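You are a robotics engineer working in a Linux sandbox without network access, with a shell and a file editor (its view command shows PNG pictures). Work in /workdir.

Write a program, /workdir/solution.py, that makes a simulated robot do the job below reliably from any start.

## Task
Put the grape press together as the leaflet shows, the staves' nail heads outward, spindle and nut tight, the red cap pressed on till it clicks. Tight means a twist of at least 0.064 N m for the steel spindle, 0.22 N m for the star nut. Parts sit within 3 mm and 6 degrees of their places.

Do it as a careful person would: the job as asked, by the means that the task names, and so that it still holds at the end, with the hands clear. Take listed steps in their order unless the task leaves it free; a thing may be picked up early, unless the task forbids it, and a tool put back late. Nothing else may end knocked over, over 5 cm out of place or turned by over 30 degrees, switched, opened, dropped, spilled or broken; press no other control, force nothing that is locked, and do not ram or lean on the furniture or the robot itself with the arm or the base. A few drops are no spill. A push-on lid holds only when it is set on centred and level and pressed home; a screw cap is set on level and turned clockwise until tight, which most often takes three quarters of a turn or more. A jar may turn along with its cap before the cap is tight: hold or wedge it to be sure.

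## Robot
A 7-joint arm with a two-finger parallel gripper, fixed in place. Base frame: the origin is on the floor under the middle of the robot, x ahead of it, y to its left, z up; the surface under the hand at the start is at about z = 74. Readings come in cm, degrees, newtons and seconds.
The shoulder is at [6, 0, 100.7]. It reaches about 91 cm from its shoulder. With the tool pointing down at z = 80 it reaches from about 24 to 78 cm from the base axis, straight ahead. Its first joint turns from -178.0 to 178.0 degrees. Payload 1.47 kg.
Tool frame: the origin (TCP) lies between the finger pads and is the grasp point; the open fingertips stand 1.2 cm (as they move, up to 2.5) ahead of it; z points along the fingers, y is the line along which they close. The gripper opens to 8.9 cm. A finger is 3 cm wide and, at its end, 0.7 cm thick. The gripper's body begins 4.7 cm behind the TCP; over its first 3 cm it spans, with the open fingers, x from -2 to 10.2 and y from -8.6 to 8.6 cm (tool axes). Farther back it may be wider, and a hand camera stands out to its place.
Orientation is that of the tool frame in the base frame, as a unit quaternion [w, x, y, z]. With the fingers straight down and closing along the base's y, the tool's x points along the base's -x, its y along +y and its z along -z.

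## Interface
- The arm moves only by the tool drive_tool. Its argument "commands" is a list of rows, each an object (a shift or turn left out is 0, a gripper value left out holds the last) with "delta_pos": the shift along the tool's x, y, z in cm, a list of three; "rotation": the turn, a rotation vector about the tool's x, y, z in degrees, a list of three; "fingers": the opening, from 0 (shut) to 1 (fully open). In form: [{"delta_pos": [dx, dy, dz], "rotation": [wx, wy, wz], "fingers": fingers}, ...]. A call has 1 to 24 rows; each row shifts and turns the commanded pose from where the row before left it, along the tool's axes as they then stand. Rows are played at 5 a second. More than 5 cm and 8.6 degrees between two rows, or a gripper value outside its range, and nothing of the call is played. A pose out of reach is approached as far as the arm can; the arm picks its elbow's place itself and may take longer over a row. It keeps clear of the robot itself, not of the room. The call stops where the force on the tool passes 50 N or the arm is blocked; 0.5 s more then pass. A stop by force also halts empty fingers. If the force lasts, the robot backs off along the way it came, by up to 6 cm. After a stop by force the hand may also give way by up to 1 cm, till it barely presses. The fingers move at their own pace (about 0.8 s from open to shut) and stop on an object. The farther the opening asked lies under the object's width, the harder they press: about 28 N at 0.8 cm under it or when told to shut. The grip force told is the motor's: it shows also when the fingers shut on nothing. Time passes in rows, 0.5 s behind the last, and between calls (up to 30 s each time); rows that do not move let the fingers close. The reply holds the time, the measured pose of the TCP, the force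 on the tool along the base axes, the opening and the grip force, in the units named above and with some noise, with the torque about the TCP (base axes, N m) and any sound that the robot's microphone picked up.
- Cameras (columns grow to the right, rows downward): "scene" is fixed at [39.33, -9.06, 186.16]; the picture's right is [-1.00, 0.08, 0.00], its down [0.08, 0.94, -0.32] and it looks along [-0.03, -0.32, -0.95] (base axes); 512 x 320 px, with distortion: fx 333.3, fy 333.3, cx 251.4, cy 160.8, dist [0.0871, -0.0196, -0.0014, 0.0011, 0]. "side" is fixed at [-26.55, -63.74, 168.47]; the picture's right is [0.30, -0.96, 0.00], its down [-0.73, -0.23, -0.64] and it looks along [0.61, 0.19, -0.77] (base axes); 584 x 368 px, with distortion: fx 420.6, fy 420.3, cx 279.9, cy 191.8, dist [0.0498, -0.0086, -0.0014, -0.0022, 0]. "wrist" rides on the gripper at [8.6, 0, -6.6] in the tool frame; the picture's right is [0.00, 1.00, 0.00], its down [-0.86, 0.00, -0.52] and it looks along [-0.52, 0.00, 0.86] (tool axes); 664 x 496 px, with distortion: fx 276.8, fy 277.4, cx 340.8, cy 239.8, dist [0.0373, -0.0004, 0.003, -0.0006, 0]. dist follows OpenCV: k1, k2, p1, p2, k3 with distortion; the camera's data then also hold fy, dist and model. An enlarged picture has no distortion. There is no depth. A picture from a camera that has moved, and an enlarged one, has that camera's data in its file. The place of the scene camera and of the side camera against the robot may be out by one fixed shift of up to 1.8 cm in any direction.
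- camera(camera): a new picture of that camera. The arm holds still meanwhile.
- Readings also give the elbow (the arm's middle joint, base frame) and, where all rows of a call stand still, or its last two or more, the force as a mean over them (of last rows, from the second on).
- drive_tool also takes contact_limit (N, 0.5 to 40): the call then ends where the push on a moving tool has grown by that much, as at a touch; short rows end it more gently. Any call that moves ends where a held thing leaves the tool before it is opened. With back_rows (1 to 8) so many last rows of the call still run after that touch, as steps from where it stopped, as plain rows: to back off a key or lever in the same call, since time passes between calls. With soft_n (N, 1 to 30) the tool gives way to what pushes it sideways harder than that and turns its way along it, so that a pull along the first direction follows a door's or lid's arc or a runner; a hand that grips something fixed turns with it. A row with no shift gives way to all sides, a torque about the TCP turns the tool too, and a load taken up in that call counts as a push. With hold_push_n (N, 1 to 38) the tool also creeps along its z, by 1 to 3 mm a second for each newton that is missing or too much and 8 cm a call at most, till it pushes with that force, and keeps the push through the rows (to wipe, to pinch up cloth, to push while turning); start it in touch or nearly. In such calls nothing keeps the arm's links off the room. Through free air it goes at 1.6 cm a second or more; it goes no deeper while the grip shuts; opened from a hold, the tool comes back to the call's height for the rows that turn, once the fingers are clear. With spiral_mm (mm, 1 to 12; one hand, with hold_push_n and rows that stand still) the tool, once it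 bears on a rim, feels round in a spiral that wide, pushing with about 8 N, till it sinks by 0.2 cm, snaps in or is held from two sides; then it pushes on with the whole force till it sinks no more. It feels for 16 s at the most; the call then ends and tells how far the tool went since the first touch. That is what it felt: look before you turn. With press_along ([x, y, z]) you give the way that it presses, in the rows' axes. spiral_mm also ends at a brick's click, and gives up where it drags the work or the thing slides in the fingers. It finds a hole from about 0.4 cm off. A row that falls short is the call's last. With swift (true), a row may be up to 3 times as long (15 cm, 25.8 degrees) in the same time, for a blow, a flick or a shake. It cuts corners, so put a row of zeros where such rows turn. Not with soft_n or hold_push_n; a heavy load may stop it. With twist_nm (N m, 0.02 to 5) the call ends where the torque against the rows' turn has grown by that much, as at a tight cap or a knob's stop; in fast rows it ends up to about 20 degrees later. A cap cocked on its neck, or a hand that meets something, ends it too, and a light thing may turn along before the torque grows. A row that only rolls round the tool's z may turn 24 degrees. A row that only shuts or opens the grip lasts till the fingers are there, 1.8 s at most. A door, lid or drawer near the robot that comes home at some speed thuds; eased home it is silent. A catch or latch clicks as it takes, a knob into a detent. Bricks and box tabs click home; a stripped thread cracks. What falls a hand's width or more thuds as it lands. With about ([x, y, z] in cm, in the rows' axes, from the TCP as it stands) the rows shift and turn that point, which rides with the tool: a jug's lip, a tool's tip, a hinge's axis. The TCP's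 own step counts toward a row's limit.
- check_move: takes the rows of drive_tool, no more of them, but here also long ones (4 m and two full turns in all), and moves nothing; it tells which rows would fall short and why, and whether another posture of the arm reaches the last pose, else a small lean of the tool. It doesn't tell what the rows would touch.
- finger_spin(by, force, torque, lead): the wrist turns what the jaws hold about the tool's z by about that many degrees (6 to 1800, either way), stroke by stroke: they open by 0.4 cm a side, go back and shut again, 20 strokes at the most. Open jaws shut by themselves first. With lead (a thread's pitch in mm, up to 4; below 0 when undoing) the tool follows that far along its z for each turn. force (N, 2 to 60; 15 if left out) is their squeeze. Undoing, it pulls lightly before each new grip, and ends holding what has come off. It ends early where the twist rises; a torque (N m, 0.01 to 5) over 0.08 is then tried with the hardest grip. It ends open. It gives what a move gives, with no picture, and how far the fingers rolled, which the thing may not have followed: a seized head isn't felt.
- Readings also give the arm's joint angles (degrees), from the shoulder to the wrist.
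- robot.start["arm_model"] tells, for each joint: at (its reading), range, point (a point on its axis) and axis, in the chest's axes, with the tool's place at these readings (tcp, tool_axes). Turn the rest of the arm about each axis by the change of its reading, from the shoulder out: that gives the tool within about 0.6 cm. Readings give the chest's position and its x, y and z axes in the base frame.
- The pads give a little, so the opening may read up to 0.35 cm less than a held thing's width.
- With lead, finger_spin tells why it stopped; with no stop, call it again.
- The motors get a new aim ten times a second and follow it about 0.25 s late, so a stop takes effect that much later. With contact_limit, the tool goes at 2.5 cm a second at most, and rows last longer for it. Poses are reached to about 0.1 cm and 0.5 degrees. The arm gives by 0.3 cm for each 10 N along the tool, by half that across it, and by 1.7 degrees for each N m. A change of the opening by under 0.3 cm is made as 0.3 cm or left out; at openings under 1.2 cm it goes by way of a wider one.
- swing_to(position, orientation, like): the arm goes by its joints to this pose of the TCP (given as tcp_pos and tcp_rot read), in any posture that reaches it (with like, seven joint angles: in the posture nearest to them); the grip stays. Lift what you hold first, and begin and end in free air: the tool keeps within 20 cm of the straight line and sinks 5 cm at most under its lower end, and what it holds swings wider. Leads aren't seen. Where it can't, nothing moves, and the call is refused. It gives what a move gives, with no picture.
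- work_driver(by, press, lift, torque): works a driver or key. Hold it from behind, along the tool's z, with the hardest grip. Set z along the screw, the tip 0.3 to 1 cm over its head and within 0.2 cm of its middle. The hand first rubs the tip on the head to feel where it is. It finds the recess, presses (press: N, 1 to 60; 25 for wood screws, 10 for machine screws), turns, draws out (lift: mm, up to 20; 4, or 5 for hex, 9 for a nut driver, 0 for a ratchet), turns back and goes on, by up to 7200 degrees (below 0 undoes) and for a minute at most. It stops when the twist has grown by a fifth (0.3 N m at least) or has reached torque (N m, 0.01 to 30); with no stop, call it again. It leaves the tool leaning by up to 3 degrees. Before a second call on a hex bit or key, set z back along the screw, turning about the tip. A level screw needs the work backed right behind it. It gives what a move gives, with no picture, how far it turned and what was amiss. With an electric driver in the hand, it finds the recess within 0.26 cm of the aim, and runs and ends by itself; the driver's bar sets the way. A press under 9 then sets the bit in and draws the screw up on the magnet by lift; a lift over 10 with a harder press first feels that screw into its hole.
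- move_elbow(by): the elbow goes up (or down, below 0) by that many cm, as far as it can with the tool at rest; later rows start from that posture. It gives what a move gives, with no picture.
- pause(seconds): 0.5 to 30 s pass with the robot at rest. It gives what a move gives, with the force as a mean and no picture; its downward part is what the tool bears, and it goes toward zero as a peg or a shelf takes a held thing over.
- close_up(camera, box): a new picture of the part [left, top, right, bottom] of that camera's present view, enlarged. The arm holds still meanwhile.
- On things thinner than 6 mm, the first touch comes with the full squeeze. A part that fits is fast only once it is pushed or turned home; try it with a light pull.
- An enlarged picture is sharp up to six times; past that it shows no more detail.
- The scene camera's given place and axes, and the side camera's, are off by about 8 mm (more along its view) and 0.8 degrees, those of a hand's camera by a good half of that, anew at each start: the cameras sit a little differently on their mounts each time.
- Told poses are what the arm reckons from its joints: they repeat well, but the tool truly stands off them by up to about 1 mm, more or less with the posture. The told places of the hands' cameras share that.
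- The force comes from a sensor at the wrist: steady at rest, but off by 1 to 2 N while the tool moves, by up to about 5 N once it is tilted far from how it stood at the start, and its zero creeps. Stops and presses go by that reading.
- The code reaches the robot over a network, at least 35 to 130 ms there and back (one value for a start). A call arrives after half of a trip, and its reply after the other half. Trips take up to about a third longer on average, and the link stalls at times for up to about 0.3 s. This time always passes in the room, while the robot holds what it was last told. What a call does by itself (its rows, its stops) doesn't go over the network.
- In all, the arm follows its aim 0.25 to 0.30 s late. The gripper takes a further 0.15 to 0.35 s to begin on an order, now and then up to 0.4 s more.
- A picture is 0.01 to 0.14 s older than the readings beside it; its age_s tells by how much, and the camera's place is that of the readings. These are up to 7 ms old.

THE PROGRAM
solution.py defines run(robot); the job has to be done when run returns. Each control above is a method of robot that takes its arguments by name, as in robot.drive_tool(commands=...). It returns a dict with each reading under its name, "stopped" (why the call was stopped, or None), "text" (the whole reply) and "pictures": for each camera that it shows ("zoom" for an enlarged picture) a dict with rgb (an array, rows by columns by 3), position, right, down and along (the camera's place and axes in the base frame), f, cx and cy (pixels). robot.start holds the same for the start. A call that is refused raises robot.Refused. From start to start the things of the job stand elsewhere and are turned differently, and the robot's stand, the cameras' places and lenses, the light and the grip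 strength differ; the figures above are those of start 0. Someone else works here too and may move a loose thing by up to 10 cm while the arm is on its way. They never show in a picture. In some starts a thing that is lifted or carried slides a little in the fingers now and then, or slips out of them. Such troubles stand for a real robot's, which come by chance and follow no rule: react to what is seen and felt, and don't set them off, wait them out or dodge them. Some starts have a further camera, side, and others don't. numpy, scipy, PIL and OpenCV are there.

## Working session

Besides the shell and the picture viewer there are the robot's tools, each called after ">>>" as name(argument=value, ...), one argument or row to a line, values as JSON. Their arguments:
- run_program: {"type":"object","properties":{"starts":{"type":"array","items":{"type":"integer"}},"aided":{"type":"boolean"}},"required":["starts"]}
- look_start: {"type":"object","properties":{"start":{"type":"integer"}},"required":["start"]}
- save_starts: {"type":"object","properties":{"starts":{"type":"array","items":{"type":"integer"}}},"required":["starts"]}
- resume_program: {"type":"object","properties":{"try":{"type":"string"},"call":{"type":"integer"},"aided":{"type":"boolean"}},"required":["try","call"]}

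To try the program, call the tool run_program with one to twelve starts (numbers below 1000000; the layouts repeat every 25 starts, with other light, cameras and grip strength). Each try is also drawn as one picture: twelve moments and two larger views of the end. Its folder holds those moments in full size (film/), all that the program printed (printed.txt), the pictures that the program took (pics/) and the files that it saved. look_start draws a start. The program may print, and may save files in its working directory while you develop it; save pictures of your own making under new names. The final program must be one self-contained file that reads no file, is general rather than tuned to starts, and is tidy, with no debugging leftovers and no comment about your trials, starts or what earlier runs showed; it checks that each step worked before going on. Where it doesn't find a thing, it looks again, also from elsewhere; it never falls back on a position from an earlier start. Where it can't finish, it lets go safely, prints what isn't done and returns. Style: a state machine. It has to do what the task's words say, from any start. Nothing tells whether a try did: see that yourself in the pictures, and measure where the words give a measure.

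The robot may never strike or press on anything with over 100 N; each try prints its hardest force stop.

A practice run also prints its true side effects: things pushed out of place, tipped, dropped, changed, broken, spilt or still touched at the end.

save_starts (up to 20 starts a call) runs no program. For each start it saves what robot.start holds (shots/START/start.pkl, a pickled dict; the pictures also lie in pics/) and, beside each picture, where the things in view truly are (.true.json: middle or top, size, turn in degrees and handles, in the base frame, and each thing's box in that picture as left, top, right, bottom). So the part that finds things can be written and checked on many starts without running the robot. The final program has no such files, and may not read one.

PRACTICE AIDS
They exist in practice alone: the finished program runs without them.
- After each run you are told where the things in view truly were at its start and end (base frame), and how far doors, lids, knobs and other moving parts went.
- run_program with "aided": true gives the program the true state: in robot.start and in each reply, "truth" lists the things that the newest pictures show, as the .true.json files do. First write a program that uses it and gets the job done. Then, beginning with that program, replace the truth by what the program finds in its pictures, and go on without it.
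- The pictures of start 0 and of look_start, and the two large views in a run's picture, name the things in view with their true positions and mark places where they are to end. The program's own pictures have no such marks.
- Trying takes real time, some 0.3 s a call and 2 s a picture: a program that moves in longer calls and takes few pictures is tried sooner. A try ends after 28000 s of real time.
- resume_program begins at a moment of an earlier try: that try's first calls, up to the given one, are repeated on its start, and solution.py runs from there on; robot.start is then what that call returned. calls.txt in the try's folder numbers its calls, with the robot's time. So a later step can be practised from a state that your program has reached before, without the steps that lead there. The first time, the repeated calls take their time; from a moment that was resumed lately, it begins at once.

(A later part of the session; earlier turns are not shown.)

```bash
cd /workdir/dev; wc -l p*.py z_dev.py; cat build.sh; cat p0_head.py; cat p8_job.py
```

```text
   71 p0_head.py
  112 p1_mesh.py
  169 p2_parts.py
  152 p3_view.py
  215 p4_search.py
  158 p5_arm.py
  248 p6_world.py
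  124 p7_eyes.py
  526 p8_job.py
   66 z_dev.py
 1841 total
#!/bin/bash
cd /workdir/dev
if [ "$1" = final ]; then cat p[0-9]_*.py > ../solution.py; else cat p[0-9]_*.py > ../solution.py; sed "s/__STOP__/${1:-None}/" z_dev.py >> ../solution.py; fi
python -m py_compile ../solution.py && wc -l ../solution.py
"""Assembles the grape press, step by step as its leaflet shows.

Lengths are in cm, angles in degrees, poses are 4x4 matrices in the base frame.
"""
import cv2
import numpy as np
from scipy import ndimage
from scipy.optimize import least_squares
from scipy.spatial import ConvexHull
from scipy.spatial.transform import Rotation

TABLE = 74.0


# ---------------------------------------------------------------- poses

def pose(p=(0, 0, 0), R=np.eye(3)):
    T = np.eye(4)
    T[:3, :3], T[:3, 3] = R, p
    return T


def shift(x=0.0, y=0.0, z=0.0):
    return pose((x, y, z))


def turn(x=0.0, y=0.0, z=0.0):
    return pose(R=Rotation.from_rotvec([x, y, z], degrees=True).as_matrix())


def flat(x, y, z, yaw=0.0):
    """The pose of a thing that stands upright."""
    return shift(x, y, z) @ turn(z=yaw)


def nudge(d):
    """A small motion from three shifts and a rotation vector."""
    return pose(d[:3], Rotation.from_rotvec(d[3:6], degrees=True).as_matrix())


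def inv(T):
    return pose(-T[:3, :3].T @ T[:3, 3], T[:3, :3].T)


def apply(T, P):
    return np.asarray(P, float) @ T[:3, :3].T + T[:3, 3]


def rotvec(T):
    return Rotation.from_matrix(T[:3, :3]).as_rotvec(degrees=True)


def yaw_of(T):
    return np.degrees(np.arctan2(T[1, 0] - T[0, 1], T[0, 0] + T[1, 1]))


def tilt_of(T):
    return np.degrees(np.arccos(np.clip(T[2, 2], -1, 1)))


def wrap(a, period=360.0):
    return (a + period / 2) % period - period / 2


def unit(v):
    return v / np.maximum(np.linalg.norm(v, axis=-1, keepdims=True), 1e-12)


DOWN = turn(y=180)




# ---------------------------------------------------------------- the job

TOUCH = 4.0
GIVE = 0.015
EASY_REACH = 61.0


def likes(kind, T):
    return [T @ S for S in kind.same]


class Seat:
    """Where a kind of thing can go: poses in the frame of a base, or on the table.

    Lowered there, the thing can first touch `mouth` above, and is in once it is less than `play` above.
    The hand may let go up to `drop` above. A fastened thing ends `travel` lower.
    """

    def __init__(self, kind, base, places, mouth, play=0.3, drop=0.0, travel=0.0, inward=0.0, roll=0.0):
        self.kind, self.base, self.places, self.mouth, self.play = kind, base, places, mouth, play
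        self.drop, self.travel, self.inward, self.roll = drop, travel, inward, roll

    @property
    def frame(self):
        return np.eye(4) if self.base is None else self.base.pose

    def station(self, world, thing):
        poses = [T for place in self.places for T in likes(self.kind, self.frame @ place)]
        return Station(world, thing, poses, self.drop, self.roll)


def leaflet_steps(world):
    """The seats on the press in the leaflet's order; of the staves and the boards, the farther ones first."""
    pan = world.pan

    def far_first(places):
        return sorted(places, key=lambda T: -world.chain.distance(pan.pose @ T @ shift(y=2)))

    return [Seat(SPINDLE, pan, [shift(z=6.95)], 0.1, travel=0.9, roll=-90),
            Seat(GRID, pan, [shift(z=7.0)], 14.25, drop=3.0),
            *(Seat(STAVE, pan, [T], 1.6, drop=1.15)
              for T in far_first([turn(z=18 + 36 * k) @ flat(5.78, 0, 7.0, 90) for k in range(10)])),
            Seat(HOOP, pan, [shift(z=14.2)], 1.6),
            *(Seat(BOARD, pan, [T], 7.2, inward=0.3) for T in far_first([flat(0, 0, 8.6, 0), flat(0, 0, 8.6, 180)])),
            Seat(PLATE, pan, [shift(z=16.6)], 4.65),
            Seat(NUT, pan, [shift(z=18.63)], 2.62, travel=1.03, roll=-90),
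            Seat(CAP, pan, [shift(z=20.37)], 0.88, travel=0.12),
            Seat(CUP, pan, [shift(15.97, 0, 1.0)], 0.68, play=0.35),
            Seat(SPOUT, pan, [shift(10.5, 0, 6.05)], 1.75)]


class Job:
    """The state machine. Each state is a method that returns the next state, or None at the end."""

    def __init__(self, robot):
        self.arm = Arm(robot)
        self.world = World(self.arm.chain)
        self.eyes = Eyes(self.arm, self.world)
        scene = robot.start["pictures"]["scene"]
        eye, along = np.array(scene["position"]), np.array(scene["along"])
        self.bearing = self.arm.chain.polar(shift(*eye + along * (TABLE - eye[2]) / along[2]) @ DOWN)[0]
        self.views, self.steps, self.done, self.restart = [], None, [], self.survey
        self.thing = self.seat = self.plan = self.place = self.hint = None
        self.setbacks = self.tries = self.moves = 0

    def run(self):
        state = self.survey
        while state:
            try:
                state = state()
            except (Trouble, self.arm.robot.Refused) as trouble:
                state = self.troubled(state, trouble)

    # ---- getting to know the table

    def survey(self):
        """Finds the press and the leaflet."""
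        arm, world = self.arm, self.world
        arm.line(shift(z=max(TABLE + 38 - arm.aim[2, 3], 0)) @ arm.aim)
        self.views = self.eyes.overview(self.bearing, ROUND_FAR + (ROUND_WIDE if self.setbacks else ()))
        world.outline = table_outline(self.views)
        pan = None if world.outline is None else self.eyes.search(world.pan, self.views)
        if pan is None:
            raise Trouble("the press is not to be seen")
        world.pan.put(flat(*pan[:2, 3], TABLE, yaw_of(pan)))
        world.leaflet.put(find_leaflet(self.views, world.pan.pose))
        return self.calibrate

    def calibrate(self):
        """Measures how the camera sits on the hand, by looking at the pan from all sides."""
        arm, world = self.arm, self.world
        bearing, distance = arm.chain.polar(world.pan.pose @ DOWN)[:2]
        for back, height, lean, roll in ((3, 26.5, 0, 100), (5, 20, 12, 0), (3, 26.5, 0, -100)):
            self.eyes.travel(arm.chain.from_polar(bearing, min(distance, 60) - back, TABLE + height, lean, 0, roll))
            self.views.append(self.eyes.look())
        measured = calibrate(self.views, world.pan.pose)
        if measured is None:
            raise Trouble("the pictures of the pan do not agree")
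        arm.mount = measured[0]
        world.pan.put(measured[1])
        for view in self.views:
            view.cam = view.tool @ arm.mount
            classify(view, self.eyes.tone)
        return self.identify

    def identify(self):
        """Finds the rack, the stand and the loose parts, the large ones first."""
        world, eyes = self.world, self.eyes
        self.views = self.views[:-3] + eyes.overview(self.bearing, ROUND_NEAR)
        world.outline = table_outline(self.views)
        world.leaflet.put(find_leaflet(self.views, world.pan.pose))
        for thing in [world.rack, *world.parts[1:4], world.stand, *world.parts[4:10]]:
            thing.put(eyes.search(thing, self.views, None if thing.kind is SPOUT else 1))
            if thing is world.rack and thing.local is not None:
                for stave, slot in zip(world.parts[10:], SLOTS):
                    stave.put(thing.pose @ slot, thing)
            if thing is world.stand and thing.local is not None:
                world.parts[0].put(thing.pose @ shift(z=0.8), thing)
        if world.rack.local is None or world.stand.local is None:
            raise Trouble("the rack or the spindle's stand is not to be seen")
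        self.steps, self.restart, self.setbacks = leaflet_steps(world), self.choose, 0
        return self.choose

    # ---- what to do next

    def choose(self):
        """Picks the next thing to move and its seat."""
        world = self.world
        if len(self.done) == len(self.steps):
            return self.review
        self.moves += 1
        if self.moves > 9:
            return self.give_up
        if world.chain.distance(world.pan.pose) > EASY_REACH + 2.5 and not self.done:
            return self.make_room
        self.seat = self.steps[len(self.done)]
        spare = [thing for thing in world.parts if thing.kind is self.seat.kind and thing not in self.done]
        astray = [thing for thing in spare if thing.local is None or thing.base is world.pan]
        self.thing = astray[0] if astray else min(spare, key=lambda thing: world.chain.distance(thing.pose))
        return self.find if self.thing.local is None else self.examine if self.thing.doubtful else self.prepare

    def make_room(self):
        """The press stands too far off: plans to slide it nearer, and first puts aside what is in its way."""
        world, pan = self.world, self.world.pan.pose
        toward = flat(0, 0, 0, yaw_of(inv(pan)) + world.chain.polar(pan @ DOWN)[0] + 180)
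        board, options = rect(-9.93, 19.74, -9.76, 9.76), []
        for aside in range(-40, 41, 10):
            ends = [shift(*apply(toward @ turn(z=aside), (length, 0, 0))) for length in np.arange(1, 16, 0.25)]
            end = next((T for T in ends if world.chain.distance(pan @ T) < EASY_REACH), ends[-1])
            hulls = [cv2.convexHull(np.float32(np.vstack([board, board + T[:2, 3]]))) for T in (np.eye(4), end)]

            def blocks(thing):
                P = apply(inv(pan) @ thing.pose, summits(thing.kind.dots, 0.8))[:, :2]
                now, then = (np.array([-cv2.pointPolygonTest(hull, p, True) for p in P.tolist()]) for hull in hulls)
                return (then < np.minimum(now - 0.1, 0.6 if thing is world.rack else 1.5)).any()

            blocking = [thing for thing in world.known(world.pan) if thing.base is None and blocks(thing)]
            if all(thing in world.parts for thing in blocking):
                options.append((4 * len(blocking) + np.linalg.norm(end[:2, 3]) + 50 * (end is ends[-1]), end, blocking))
        if not options:
            raise Trouble("the press is out of reach and hemmed in")
        _, end, blocking = min(options, key=lambda option: option[0])
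        if not blocking:
            self.thing, self.seat = world.pan, Seat(PAN, None, [pan @ end], 0)
            return self.prepare
        self.thing = blocking[0]
        if self.thing.doubtful:
            return self.examine
        swept = [apply(pan @ shift(*end[:3, 3] * u), PAN.dots) for u in (0.5, 1.0, 1.3)]
        spots = world.free_spots(self.thing, self.thing.kind.rests[0], self.thing.middle, swept)
        self.seat = Seat(self.thing.kind, None, [T for spot in spots for T in spot], 0.2)
        return self.prepare

    def find(self):
        """Looks for a thing that is not where it was: near that place first, then over the whole table."""
        world, eyes, thing = self.world, self.eyes, self.thing
        self.arm.fingers(FULL_OPENING)
        for near, stops in ((self.hint, None), (None, ROUND_FAR + ROUND_NEAR), (None, ROUND_WIDE)):
            if stops or near is not None:
                views = eyes.overview(self.bearing, stops) if stops else eyes.inspect(near, away=22)
                T = eyes.search(thing, views, None if thing in world.parts else 1, near)
                if T is not None:
                    thing.put(T)
                    thing.doubtful, self.hint = thing in world.parts, None
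                    return self.choose
        raise Trouble(f"the {thing.kind.name} is not to be seen")

    def examine(self):
        """Makes out from near by how a thing lies."""
        thing = self.thing
        self.arm.fingers(FULL_OPENING)
        self.hint = thing.middle
        thing.put(self.eyes.examine(thing))
        thing.doubtful = False
        return self.find if thing.local is None else self.choose

    def prepare(self):
        """Chooses a grip; if none works both at the thing and at its seat, a place to set it down between."""
        world, thing, seat = self.world, self.thing, self.seat
        if not seat.places:
            raise Trouble("there is no free place on the table")
        if thing is world.pan:
            self.plan = choose_grip(*(Station(world, thing, [T], lifted=False) for T in (thing.pose, seat.places[0])))
        else:
            source = Station(world, thing, likes(thing.kind, thing.pose))
            self.plan = choose_grip(source, seat.station(world, thing)) or self.detour(source)
        if self.plan is None:
            raise Trouble(f"there is no way to grip the {thing.kind.name}")
        self.place, self.tries = inv(self.seat.frame) @ self.plan.target, 0
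        return self.approach

    def detour(self, source):
        """A plan that brings the thing to a slot of the rack or a place on the table where it is better to take."""
        world, thing, kind = self.world, self.thing, self.thing.kind
        stops = []
        if kind is STAVE:
            taken = [stave.local[:3, 3] for stave in world.riders(world.rack)]
            free = [S for S in SLOTS if all(np.linalg.norm(S[:3, 3] - p) > 2 for p in taken)]
            stops += [Seat(kind, world.rack, [S], 1.25)
                      for S in sorted(free, key=lambda S: world.chain.distance(world.rack.pose @ S))[:3]]
        if kind is SPINDLE:
            stops.append(Seat(kind, world.stand, [shift(z=0.8)], 3.75))
        for rest in kind.rests[kind in (STAVE, SPINDLE):]:
            stops += [Seat(kind, None, spot, 0.2) for spot in world.free_spots(thing, rest, thing.middle)[:2]]
        final, halfway = self.seat.station(world, thing), None
        for stop in stops:
            plan = choose_grip(source, stop.station(world, thing))
            if not plan:
                continue
            if not halfway and tilt_of(plan.target) < tilt_of(thing.pose) - 30:
                halfway = stop, plan
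            onward = [T for T in stop.places if choose_grip(Station(world, thing, likes(kind, stop.frame @ T)), final)]
            stop = Seat(kind, stop.base, onward, stop.mouth)
            plan = onward and choose_grip(source, stop.station(world, thing))
            if plan:
                self.seat = stop
                return plan
        if halfway:
            self.seat, plan = halfway
            return plan
        return None

    # ---- taking a thing

    def approach(self):
        """Hovers over the thing and makes sure of its pose."""
        arm, world, eyes, thing, plan = self.arm, self.world, self.eyes, self.thing, self.plan
        arm.fingers(plan.opening)
        eyes.travel(world.hover(plan.take, plan.opening))
        views, before = [eyes.look()], thing.pose
        base = thing if thing is world.pan else thing.base
        if base and not eyes.follow(base, views):
            self.thing, self.hint = base, base.middle
            return self.find
        if thing is not world.pan:
            sigma = (0.15, 0.15, 0.03, 1.5, 1.5, 1.5) if base else (0.5, 0.5, 0.03, 0.2, 0.2, 4)
            T, share = eyes.refit(thing, views, sigma, FINE if base else WIDE + FINE[-1:])
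            if share < 0.35:
                self.hint = thing.middle
                thing.put(None)
                return self.find
            thing.put(T, base)
        gap, angle, _ = thing.kind.offset(thing.pose, before)
        if gap > 0.6 or angle > 8:
            return self.choose
        plan.source = thing.kind.offset(plan.source, thing.pose)[2]
        plan.take = plan.source @ plan.grip
        return self.grasp

    def grasp(self):
        """Goes down gently, shuts the fingers and checks that they hold the right width."""
        arm, world, thing, plan = self.arm, self.world, self.thing, self.plan
        self.eyes.travel(shift(z=max(world.lift(plan.take, plan.opening, world.points()), 2.0)) @ plan.take)
        stopped = arm.line(plan.take, step=0.6, contact_limit=TOUCH)
        if stopped and arm.tool[2, 3] > plan.take[2, 3] + 0.25:
            raise Trouble(f"the fingers met something on their way to the {thing.kind.name}")
        arm.fingers(plan.width - (0.35 if thing.kind is CUP else 1.0))
        if abs(arm.width + 0.1 - plan.width) > 0.45:
            arm.fingers(plan.opening)
            raise Trouble(f"the fingers missed the {thing.kind.name}")
        if thing is world.pan:
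            return self.slide
        slip = (inv(arm.tool) @ plan.take)[:3, 3] * (1, 0, 1)
        arm.load = thing.kind, shift(*slip) @ inv(plan.grip)
        thing.put(None)
        if arm.line(shift(z=2) @ arm.aim, step=0.7, contact_limit=15):
            raise Trouble(f"the {thing.kind.name} is caught")
        return self.carry

    def slide(self):
        """Draws the press nearer by its rim."""
        arm, pan, plan = self.arm, self.world.pan, self.plan
        start = arm.tool
        arm.line(shift(*plan.leave[:2, 3] - plan.take[:2, 3]) @ arm.aim, step=0.5, contact_limit=38)
        arm.line(arm.tool)
        arm.fingers(plan.release)
        pan.put(shift(*arm.tool[:2, 3] - start[:2, 3]) @ pan.pose)
        arm.line(shift(z=4) @ arm.aim)
        arm.fingers(FULL_OPENING)
        if not self.eyes.follow(pan, self.eyes.inspect(pan.middle, (0,), 20), (1, 1, 0.03, 0.05, 0.05, 5)):
            self.hint = pan.middle
            return self.find
        self.moves = 0
        return self.choose

    # ---- putting it in its seat

    def seated_tool(self):
        """The tool's pose when the load is in its seat."""
        return self.seat.frame @ self.place @ inv(self.arm.load[1])

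    def carry(self):
        """Brings the load over its seat, and measures both it and the seat in one picture."""
        arm, world, eyes, seat = self.arm, self.world, self.eyes, self.seat
        leave = self.seated_tool()
        eyes.travel(shift(z=max(world.lift(leave, arm.width, world.points(), arm.load), seat.mouth + 2)) @ leave)
        view = eyes.look()
        local = eyes.held(view)
        if local is not None:
            arm.load = seat.kind, local
        elif arm.width < self.plan.width - 0.6:
            arm.load = None
            raise Dropped("it is no longer between the fingers")
        if seat.base and not eyes.follow(seat.base, [view]):
            raise Trouble(f"the {seat.base.kind.name} is not where it was")
        return self.lower

    def lower(self):
        """Lowers the load, slowly where it enters and where it comes to rest."""
        arm, seat = self.arm, self.seat
        leave = self.seated_tool()
        short = min(rise(leave, hand_boxes(self.plan.release), self.world.points(), 0.1), seat.drop)
        end = short if short > 0.05 else -0.25
        inward = -seat.inward * (seat.frame @ self.place)[:3, 1]

        def at(height):
            return shift(*inward * np.clip(height - 2, 0, 1)) @ shift(z=height) @ leave

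        height = arm.aim[2, 3] - leave[2, 3]
        arm.line(at(height), step=1.0)
        heights = []
        while height > end:
            careful = -0.7 < height - seat.mouth < 0.9 or height < end + 0.8
            height = max(height - (0.17 if careful else 0.5), end)
            heights.append(height)
        stopped = arm.follow([at(h) for h in heights], contact_limit=TOUCH)
        if stopped and arm.tool[2, 3] - leave[2, 3] > short + seat.play:
            return self.feel
        return self.start_thread if seat.kind is SPINDLE and seat.travel else self.release

    def feel(self):
        """The load bears on something: looks again at first, and later feels for the hole."""
        arm, seat = self.arm, self.seat
        self.tries += 1
        if self.tries > 4:
            raise Trouble(f"the {seat.kind.name} does not go in")
        if self.tries % 2 == 0:
            leave = self.seated_tool()
            arm.rest(3, hold_push_n=8, spiral_mm=4, press_along=(-arm.aim[2, :3]).tolist())
            if arm.tool[2, 3] - leave[2, 3] < seat.mouth - 0.3:
                arm.load = seat.kind, inv(shift(*arm.tool[:2, 3] - leave[:2, 3]) @ leave) @ leave @ arm.load[1]
                return self.lower
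        arm.line(shift(z=1) @ arm.aim, step=0.5)
        return self.carry

    def release(self):
        arm, seat = self.arm, self.seat
        arm.load = None
        self.thing.put(seat.frame @ self.place, seat.base)
        arm.fingers(self.plan.release)
        if seat.travel:
            return {SPINDLE: self.screw_spindle, NUT: self.screw_nut, CAP: self.press_cap}[seat.kind]
        return self.check

    def check(self):
        """Backs off and sees whether the thing sits in its seat."""
        arm, world, eyes, thing, seat = self.arm, self.world, self.eyes, self.thing, self.seat
        goal = shift(z=-seat.travel) @ seat.frame @ self.place
        thing.put(goal, seat.base)
        arm.line(shift(z=max(world.lift(arm.aim, arm.width, world.points()), 5)) @ arm.aim, step=1.5)
        if seat.base is not world.pan:
            return self.choose
        if not self.sits(thing, [eyes.look()]) and not self.sits(thing, eyes.inspect(thing.middle)):
            raise Trouble(f"the {thing.kind.name} does not sit in its place")
        self.done.append(thing)
        self.setbacks = self.moves = 0
        return self.choose

    def sits(self, thing, views):
        """Whether the pictures show a part of the press in its place."""
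        if not self.eyes.follow(self.world.pan, views):
            return False
        T, share = self.eyes.refit(thing, views, (0.08, 0.08, 0.4, 2, 2, 2), (0.5, 0.35) + FINE, frame=thing.pose)
        gap, angle, _ = thing.kind.offset(T, thing.pose)
        return share > 0.35 and gap < 0.28 and angle < 5

    # ---- fastening

    def start_thread(self):
        """Turns the spindle into the first of its thread, and tries it with a light pull."""
        arm = self.arm
        axis = shift(*apply(arm.aim @ arm.load[1], (0, 0, 0)))
        start = shift(z=-0.1) @ arm.aim
        sweep = 200 if tilt_of(arm.aim) > 172 and arm.joints[6] < -55 else 90
        arm.follow([axis @ turn(z=-a) @ inv(axis) @ start for a in np.arange(0, sweep + 1, 7.5)], twist_nm=0.3)
        bearing = arm.aim
        arm.line(shift(z=0.55) @ bearing, step=0.14)
        arm.rest(3)
        pull = arm.force[2]
        if pull > -3:
            return self.feel
        arm.line(shift(z=0.15) @ bearing)
        return self.release

    def stroke(self, width, sink, twist):
        """Rolls back with open fingers, grips and turns three quarters. True if the twist ended it."""
        arm = self.arm
        arm.fingers(width + 1.1)
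        arm.roll(-90 * np.floor((arm.chain.polar(arm.aim)[5] + 150) / 90))
        arm.raise_elbow()
        arm.fingers(width - 1.0)
        arm.rest(2)
        arm.line(shift(*GIVE * arm.force[:2]) @ arm.aim)
        by = 90 * np.floor((152 - arm.chain.polar(arm.aim)[5]) / 90)
        return arm.roll(by, sink=sink * by / 360, twist_nm=twist) is not None

    def upright_over(self, local, width):
        """Brings the open hand, pointing straight down, to a pose in the frame of the thing."""
        arm = self.arm
        goal = self.thing.pose @ local @ DOWN @ shift(z=-tip(width))
        rolls = [goal @ turn(z=a) for a in range(0, 360, 90)]
        goal = min(rolls, key=lambda T: abs(arm.chain.polar(T)[5] - arm.chain.polar(arm.aim)[5]))
        if tilt_of(arm.aim) < 178:
            self.eyes.travel(shift(z=5) @ goal)
            if arm.line(goal, step=0.7, contact_limit=TOUCH):
                raise Trouble(f"the fingers met the {self.thing.kind.name}")

    def screw_spindle(self):
        arm = self.arm
        self.upright_over(shift(z=10.7), 1.2)
        for _ in range(9):
            if self.stroke(1.2, 0.15, 0.07):
                break
        arm.fingers(2.4)
        arm.roll(-arm.chain.polar(arm.aim)[5])
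        for _ in range(2):
            stopped = arm.read(arm.robot.finger_spin(by=720, force=20, torque=0.1, lead=1.5))
            arm.aim = arm.tool
            if stopped and "torque asked" in stopped:
                return self.check
        raise Trouble("the spindle does not come tight")

    def screw_nut(self):
        arm = self.arm
        self.upright_over(shift(z=0.55), 5.4)
        lowest = arm.aim[2, 3] - self.seat.travel - 0.1
        for _ in range(14):
            if self.stroke(5.4, 0.175 if arm.aim[2, 3] > lowest else 0, 0.13):
                arm.fingers(6.5)
                arm.roll(-90 * np.round(arm.chain.polar(arm.aim)[5] / 90))
                arm.fingers(4.4)
                if arm.roll(45, angle=2, twist_nm=0.33) and abs(arm.reply["moment"][2]) > 0.28:
                    arm.fingers(6.5)
                    return self.check
        raise Trouble("the star nut does not come tight")

    def press_cap(self):
        """Presses the cap with the shut fingertips, a little harder each time, until it clicks."""
        arm = self.arm
        self.eyes.travel(shift(z=3) @ arm.aim)
        arm.fingers(0)
        top = shift(*apply(self.thing.pose, (0, 0, 1.8))) @ turn(z=yaw_of(arm.aim @ DOWN)) @ DOWN @ shift(z=-tip(0))
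        arm.line(shift(z=0.8) @ top, step=1.0)
        arm.line(shift(z=-0.2) @ top, step=0.17, contact_limit=TOUCH)
        arm.heard.clear()
        for _ in range(14):
            if arm.heard or arm.force[2] > 44:
                break
            arm.line(shift(*GIVE * arm.force[:2], -0.13) @ arm.aim)
        clicked = bool(arm.heard)
        arm.line(shift(z=2) @ arm.aim, step=0.5)
        arm.fingers(4)
        if not clicked:
            raise Trouble("the cap did not click")
        return self.check

    # ---- trouble, and the end

    def troubled(self, state, trouble):
        print(f"Trouble in '{state.__name__}': {trouble}")
        self.setbacks += 1
        if state in (self.give_up, self.park):
            return self.report
        return self.give_up if self.setbacks > 3 else self.recover

    def recover(self):
        """Gets clear, and has the thing in hand put back or the thing at stake looked for afresh."""
        arm = self.arm
        arm.line(shift(z=3) @ arm.tool, step=1.0)
        if arm.load:
            return self.carry
        if self.thing is not None and self.thing.local is None:
            self.hint = arm.tool[:3, 3] * (1, 1, 0) + (0, 0, TABLE)
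        return self.restart

    def review(self):
        return self.park

    def give_up(self):
        return self.park

    def park(self):
        arm = self.arm
        if not arm.load:
            self.eyes.travel(arm.chain.from_polar(self.bearing, 45, TABLE + 36))
        return self.report

    def report(self):
        missing = [seat.kind.name for seat in self.steps[len(self.done):]] if self.steps else ["all of it"]
        print("Not done: " + ", ".join(missing) if missing else "The press is put together.")


def run(robot):
    Job(robot).run()
```

```bash
cd /workdir/dev; cat p1_mesh.py p2_parts.py
```

```text
# ---------------------------------------------------------------- meshes

def loft(rings, capped=True):
    """A solid through rings of points, each anticlockwise seen from the next ring's side."""
    V = np.concatenate(rings).astype(float)
    n, F = len(rings[0]), []
    for k in range(len(rings) - (1 if capped else 0)):
        a, b = k * n, (k + 1) % len(rings) * n
        for i in range(n):
            j = (i + 1) % n
            F += [(a + i, a + j, b + j), (a + i, b + j, b + i)]
    if capped:
        m, last = len(V), len(V) - n
        V = np.vstack([V, V[:n].mean(0), V[last:].mean(0)])
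        F += [(m, (i + 1) % n, i) for i in range(n)]
        F += [(m + 1, last + i, last + (i + 1) % n) for i in range(n)]
    return V, np.array(F)


def level(xy, z):
    return np.c_[np.asarray(xy, float), np.full(len(xy), z)]


def circle(r, n, phase=0.0):
    a = np.radians(phase) + np.arange(n) * 2 * np.pi / n
    return r * np.c_[np.cos(a), np.sin(a)]


def rect(x0, x1, y0, y1):
    return np.array([(x0, y0), (x1, y0), (x1, y1), (x0, y1)], float)


def prism(xy, z0, z1):
    return loft([level(xy, z0), level(xy, z1)])


def box(x0, x1, y0, y1, z0, z1):
    return prism(rect(x0, x1, y0, y1), z0, z1)


def lathe(profile, n=36, phase=0.0, hollow=False):
    """A turned solid from (radius, height) pairs: up the outside and, if hollow, down the inside."""
    return loft([level(circle(r, n, phase), z) for r, z in profile], capped=not hollow)


def moved(solid, T):
    return apply(T, solid[0]), solid[1]


class Mesh:
    """Triangles with their edges. The solids in `blank` hide other edges but show none."""

    def __init__(self, solids, blank=()):
        self.solids, self.blank = solids, blank
        V, F, sharp_faces = [], [], sum(len(f) for _, f in solids)
        for v, f in list(solids) + list(blank):
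            F.append(f + sum(len(w) for w in V))
            V.append(v)
        self.V, self.F = np.vstack(V), np.vstack(F)
        A, B, C = self.V[self.F.T]
        self.N = unit(np.cross(B - A, C - A))
        sides = {}
        for k, f in enumerate(self.F[:sharp_faces].tolist()):
            for i in range(3):
                sides.setdefault((min(f[i], f[i - 1]), max(f[i], f[i - 1])), []).append(k)
        self.E = np.array(list(sides), int).reshape(-1, 2)
        self.EF = np.array(list(sides.values()), int).reshape(-1, 2)
        self.crease = (self.N[self.EF[:, 0]] * self.N[self.EF[:, 1]]).sum(1) < 0.85

    def edges(self, eye):
        """The edges that show from a point, and which of them are outlines."""
        front = ((eye - self.V[self.F[:, 0]]) * self.N).sum(1) > 0
        a, b = front[self.EF.T]
        keep = (a != b) | (a & b & self.crease)
        return self.E[keep], (a != b)[keep]

    def hides(self, eye, P, margin=0.06):
        """Which of the points the mesh hides from the eye."""
        A, B, C = self.V[self.F.T] - eye
        front = (A * self.N).sum(1) < 0
        A, B, C, N = A[front], B[front], C[front], self.N[front]
        reach = np.linalg.norm(P - eye, axis=1)
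        D = (P - eye) / reach[:, None]
        hit = (D @ np.cross(A, B).T <= 0) & (D @ np.cross(B, C).T <= 0) & (D @ np.cross(C, A).T <= 0)
        i, k = np.nonzero(hit)
        depth = (A[k] * N[k]).sum(1) / np.minimum((D[i] * N[k]).sum(1), -1e-9)
        hidden = np.zeros(len(P), bool)
        hidden[i[depth < reach[i] - margin]] = True
        return hidden

    def joined(self, others):
        """One mesh of this and others, given as (mesh, pose)."""
        return Mesh(self.solids + [moved(solid, T) for mesh, T in others for solid in mesh.solids], self.blank)

    def centre(self):
        """The middle of the volume."""
        A, B, C = self.V[self.F.T]
        volume = (np.cross(A, B) * C).sum(1)
        return volume @ (A + B + C) / 4 / volume.sum()

    def dots(self, gap=0.4):
        """Points spread over the surface."""
        P = [self.V]
        for a, b, c in self.V[self.F]:
            a, b, c = min((a, b, c), (b, c, a), (c, a, b), key=lambda t: -np.linalg.norm(t[1] - t[2]))
            u, v = np.meshgrid(*(np.linspace(0, 1, int(np.linalg.norm(e) / gap) + 2) for e in (b - a, c - a)))
            P.append(a + u[u + v <= 1, None] * (b - a) + v[u + v <= 1, None] * (c - a))
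        P = np.vstack(P)
        P = P[np.argsort(-P[:, 2], kind="stable")]
        return P[np.unique(np.round(P / (0.75 * gap)), axis=0, return_index=True)[1]]


# ---------------------------------------------------------------- the things of the job

def tip(width):
    """How far the fingertips stand ahead of the TCP at an opening."""
    return np.sqrt(5.5 ** 2 - (width / 2 - 0.9) ** 2) - 2.99


def hand_boxes(width):
    """The hand and wrist as boxes (x0, x1, y0, y1, z0, z1) in the tool frame."""
    w, t = width / 2, tip(width)
    finger = [(1.5, 0.7, t - 0.8, t), (1.5, 1.45, t - 7, t - 0.75), (1.2, 2.4, -7, t - 4.4),
              (1.0, 3.5, -7.5, t - 5.2), (0.9, min(5.3, 8.7 - w), -10, t - 5.85)]
    return np.array([(-x, x, *sorted((s * w, s * (w + u))), z0, z1) for x, u, z0, z1 in finger for s in (-1, 1)] + [
        (-2.1, 3.3, -5.2, 5.2, -16, -4.6), (-2.8, 3.3, -5.2, 5.2, -16, -7), (-5.5, -2, -1.7, 1.7, -11.7, -7.8),
        (7.3, 10.9, -1.4, 1.4, -9.5, -5.8), (3, 9, -1.8, 1.8, -16, -9.7), (-5, 5, -5, 5, -36, -14)])


def hand_mesh(width):
    """What the wrist camera sees of the hand, a little larger than it is."""
    return Mesh([], [box(*b[:4] + (-0.1, 0.1, -0.03, 0.03), max(b[4], -8), b[5] + 0.1) for b in hand_boxes(width)[:11]])


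def pinch(point, closing, width, depths, tilts=range(-180, 180, 10), cost=0.0):
    """Grips that close along a level axis of a thing, as (tool pose in its frame, width, cost).

    The point lies on the pads, one of the depths behind the fingertips. At tilt 0 the
    fingers point down the thing's z; the first depth is the best.
    """
    grips = []
    for side in (0, 180):
        for tilt in tilts:
            for k, depth in enumerate(depths):
                for aside in (0, -0.9, 0.9):
                    G = (flat(*point, closing - 90 + side) @ turn(y=tilt) @ DOWN
                         @ shift(aside, 0, depth - tip(width)))
                    grips.append((G, width, cost + abs(tilt) / 40 + 0.5 * k + abs(aside)))
    return grips


class Kind:
    """A sort of thing: its coloured solids, the turns that leave it the same and the grips that hold it."""

    def __init__(self, name, skins, grips=(), fold=1, flips=None, blank=(), ways=1):
        self.name, self.grips, self.colour = name, list(grips), skins[-1][0]
        self.skins = [(colour, Mesh(solids)) for colour, solids in skins]
        self.mesh = Mesh([solid for _, solids in skins for solid in solids], blank)
        self.dots, self.centre = self.mesh.dots(), self.mesh.centre()
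        self.bounds = np.c_[self.mesh.V.min(0), self.mesh.V.max(0)].reshape(1, 6)
        self.radius = np.linalg.norm(self.mesh.V - self.centre, axis=1).max()
        self.round = fold == 0
        self.same = [turn(z=a) for a in np.arange(0, 360, 360 / (fold or 18))]
        if flips is not None:
            self.same += [S @ shift(z=flips) @ turn(x=180) for S in self.same]
        self.rests = [self.resting(np.array([0, 0, -1.0]))] if ways == 1 else self.find_rests()[:ways]

    def resting(self, down):
        """The pose on the level z = 0, its middle over the origin, with that direction down."""
        axis = np.cross(down, (0, 0, -1))
        angle = np.degrees(np.arccos(np.clip(-down[2], -1, 1)))
        T = turn(*(unit(axis) * angle)) if np.linalg.norm(axis) > 1e-6 else turn(x=angle)
        return shift(*-apply(T, self.centre)[:2], -apply(T, self.mesh.V)[:, 2].min()) @ T

    def find_rests(self):
        """The different ways in which it can lie on a level, upright first and then the lowest."""
        planes = ConvexHull(self.mesh.V).equations
        normals, heights = planes[:, :3], -(planes[:, :3] @ self.centre + planes[:, 3])
        feet = self.centre + normals * heights[:, None]
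        steady = (feet @ normals.T + planes[:, 3]).max(1) < 1e-5
        downs = []
        for n in normals[steady][np.argsort(normals[steady, 2])]:
            if all(max(n @ S[:3, :3] @ d for S in self.same) < 0.97 for d in downs):
                downs.append(n)
        rests = [self.resting(n) for n in downs]
        return rests[:1] + sorted(rests[1:], key=lambda T: apply(T, self.centre)[2])

    def offset(self, T, goal):
        """How far a pose is from a goal, in cm and degrees, and the like goal that is nearest."""
        if self.round:
            likes = [goal @ S @ turn(z=yaw_of(inv(goal @ S) @ T)) for S in self.same[::18]]
        else:
            likes = [goal @ S for S in self.same]
        angles = [np.linalg.norm(rotvec(inv(G) @ T)) for G in likes]
        G = likes[int(np.argmin(angles))]
        return np.linalg.norm(apply(T, self.centre) - apply(G, self.centre)), min(angles), G


def around(solid, count, phase=0.0):
    return [moved(solid, turn(z=phase + 360 * k / count)) for k in range(count)]


def tube(outer, inner, z0, z1, n=36, phase=0.0):
    return lathe([(outer, z0), (outer, z1), (inner, z1), (inner, z0)], n, phase, hollow=True)


def stave_solid(foot=0.0):
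    sections = [(foot, 1.39, -0.55), (7.2, 1.39, -0.55), (7.22, 1.39, -0.25), (8.5, 1.39, -0.25), (8.8, 1.21, 0.0)]
    return loft([level(rect(-x, x, y, 0.55), z) for z, x, y in sections])


def pan_kind():
    def ten_sided(profile):
        return lathe([(a / np.cos(np.pi / 10), z) for a, z in profile], 10, hollow=True)

    def wedge(inset, z):
        return level([(5.4, inset - 0.244), (6.565, inset - 0.623), (6.565, 0.623 - inset), (5.4, 0.244 - inset)], z)

    lug, hole = rect(8.5, 11.75, -1.3, 1.3), rect(9.85, 11.15, -0.65, 0.65)
    red = [tube(9.19, 8.665, 6.3, 8.18, 24, 7.5), tube(8.6, 0.53, 6.4, 7.0, 24, 7.5),
           ten_sided([(5.19, 6.9), (5.19, 8.44), (5.04, 8.6), (4.77, 8.6), (4.77, 6.9)]),
           ten_sided([(6.74, 6.9), (6.74, 8.6), (6.52, 8.6), (6.37, 8.44), (6.37, 6.9)]),
           loft([level(lug, 4.1), level(lug, 6.05), level(hole, 6.05), level(hole, 4.1)], capped=False),
           *around(loft([wedge(0, 6.9), wedge(0, 8.44), wedge(0.15, 8.6)]), 10)]
    base = [box(-9.93, 19.74, -9.76, 9.76, 0, 1.0), moved(tube(2.75, 2.41, 0.95, 1.68, 32), shift(15.97)),
            *around(moved(lathe([(0.5, 1.5), (0.5, 2.1)], 12), shift(10.97)), 4, 45)]
    legs = around(loft([level(rect(9, 10.4, -0.9, 0.9), 1.2), level(rect(6.5, 8.5, -0.9, 0.9), 6.4)]), 4, 45)
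    rim = [grip for a in (-97.5, -82.5, -67.5, 67.5, 82.5, 97.5)
           for grip in pinch((*circle(8.85, 1, a)[0], 7.7), a, 0.52, [0.35], (0,), abs(abs(a) - 78) / 20)]
    return Kind("pan", [("wood", base), ("red", red)], rim, blank=legs)


def rack_kind(slots):
    """The rack, with staves in the given slots."""
    return Kind("rack", [("wood", [box(-5.5, 5.5, -17, 12, 0, 2.05)] + [moved(stave_solid(1.2), S) for S in slots])])


def board_kind():
    arc = np.radians(np.linspace(1.7, 178.3, 19))
    outline = np.vstack([5.07 * np.c_[np.cos(arc), np.sin(arc)], [(-1.25, 0.15), (-1.25, 1.26), (1.25, 1.26), (1.25, 0.15)]])
    solids = [prism(outline, 0, 1.13), box(-1.98, 1.98, 1.6, 3.0, 1.11, 7.98)]
    grips = pinch((0, 2.3, 7.2), 0, 3.96, [0.8]) + pinch((0, 2.3, 7.2), 90, 1.4, [0.8], cost=0.6)
    return Kind("pressing board", [("wood", solids)], grips + pinch((0, 2.3, 5.5), 0, 3.96, [0.6], cost=2), ways=3)


def spout_kind():
    peg = loft([level(rect(-r, r, -r, r), z) for r, z in ((0.42, -1.75), (0.6, -1.55), (0.6, 0.05))])
    solids = [box(-1, 4.6, -1.25, 1.25, 0, 0.29), peg, *around(box(-2.8, 2.8, 1.01, 1.25, 0.28, 1.46), 2)]
    solids[2:] = [moved(wall, shift(1.8)) for wall in solids[2:]]
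    grips = (pinch((3.1, 0, 0.75), 90, 2.5, [0.7, 0.35], cost=0.2) + pinch((1.9, 0, 0.75), 90, 2.5, [0.7, 0.35])
             + pinch((1.8, 0, 0.5), 0, 5.6, [0.6, 0.25, -0.1], cost=1.5))
    return Kind("spout", [("grey", solids)], grips, ways=6)


SLOTS = [flat(x, y, 0.8) for y in (-10, -5, 0, 5, 10) for x in (-2.5, 2.5)]
PAN = pan_kind()
RACK = rack_kind([])
STAND = Kind("stand", [("wood", [lathe([(3.0, 0), (3.0, 1.63)]), lathe([(1.2, 1.6), (1.2, 4.53)], 24)])], fold=0)
LEAFLET = Kind("leaflet", [("paper", [
    loft([level(rect(x, x + 8, 15.5 * u - 0.5, 22 - 5 * u), 27.5 * u) for u in np.linspace(0, 1, 5)]) for x in range(-24, 24, 8)])])
SPINDLE = Kind("spindle", [("grey", [lathe([(0.42, 0), (0.5, 0.1), (0.5, 1.0), (0.6, 1.02), (0.6, 15.05), (0.48, 15.2)], 20)])],
               pinch((0, 0, 12.2), 0, 1.2, [1.5], (0,)) + pinch((0, 0, 13.6), 0, 1.2, [1.0], cost=1.0), fold=0, ways=2)
GRID = Kind("drain grid", [("white", [lathe([(4.7, 0), (4.7, 1.6)], 48), tube(1.1, 0.65, 1.55, 3.4, 24)])],
            pinch((0, 0, 2.8), 0, 2.2, [0.55, 0.3], range(-180, 180, 6)), fold=0, ways=3)
STAVE = Kind("stave", [("wood", [stave_solid()])],
             pinch((0, 0.15, 8.0), 90, 0.8, [0.45]) + pinch((0, 0.05, 7.7), 0, 2.78, [0.7, 0.35], cost=2.0), ways=5)
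HOOP = Kind("hoop", [("black", [tube(6.7, 6.4, 0, 1.38, 48), *around(box(6.5, 9.36, -0.49, 0.49, 0.1, 1.28), 2)])],
            pinch((8.4, 0, 0.7), 90, 1.0, [0.45, 0.2], range(-40, 41, 10)), fold=2, flips=1.38)
BOARD = board_kind()
PLATE = Kind("thrust plate", [("red", [lathe([(2.79, 0), (2.79, 1.0), (0.78, 1.0), (0.66, 0.88), (0.66, 0)], 40, hollow=True)])],
             pinch((0, 0, 0.6), 0, 5.55, [0.42, 0.15], range(-50, 51, 10)), fold=0, flips=1.0)
NUT = Kind("star nut", [("black", [tube(1.4, 0.65, 0, 2.02, 32), *around(box(1, 2.68, -0.52, 0.52, 0.2, 1.81), 4)])],
           pinch((0, 0, 1.2), 0, 5.4, [0.65, 0.3], range(-50, 51, 10)), fold=4, flips=2.02, ways=2)
CAP = Kind("cap", [("red", [lathe([(1.09, 0), (1.09, 1.39), (0.7, 1.8)], 32)])],
           pinch((0, 0, 0.85), 0, 2.18, [0.55, 0.25]), fold=0, ways=3)
CUP = Kind("cup", [("blue", [lathe([(2.3, 0), (2.69, 2.43), (2.8, 4.42), (2.47, 4.42), (2.0, 0.3)], hollow=True),
                             lathe([(2.1, 0.02), (2.1, 0.3)], 12)])],
           pinch((0, 0, 3.4), 0, 5.55, [0.9, 0.4]), fold=0, ways=3)
SPOUT = spout_kind()
```

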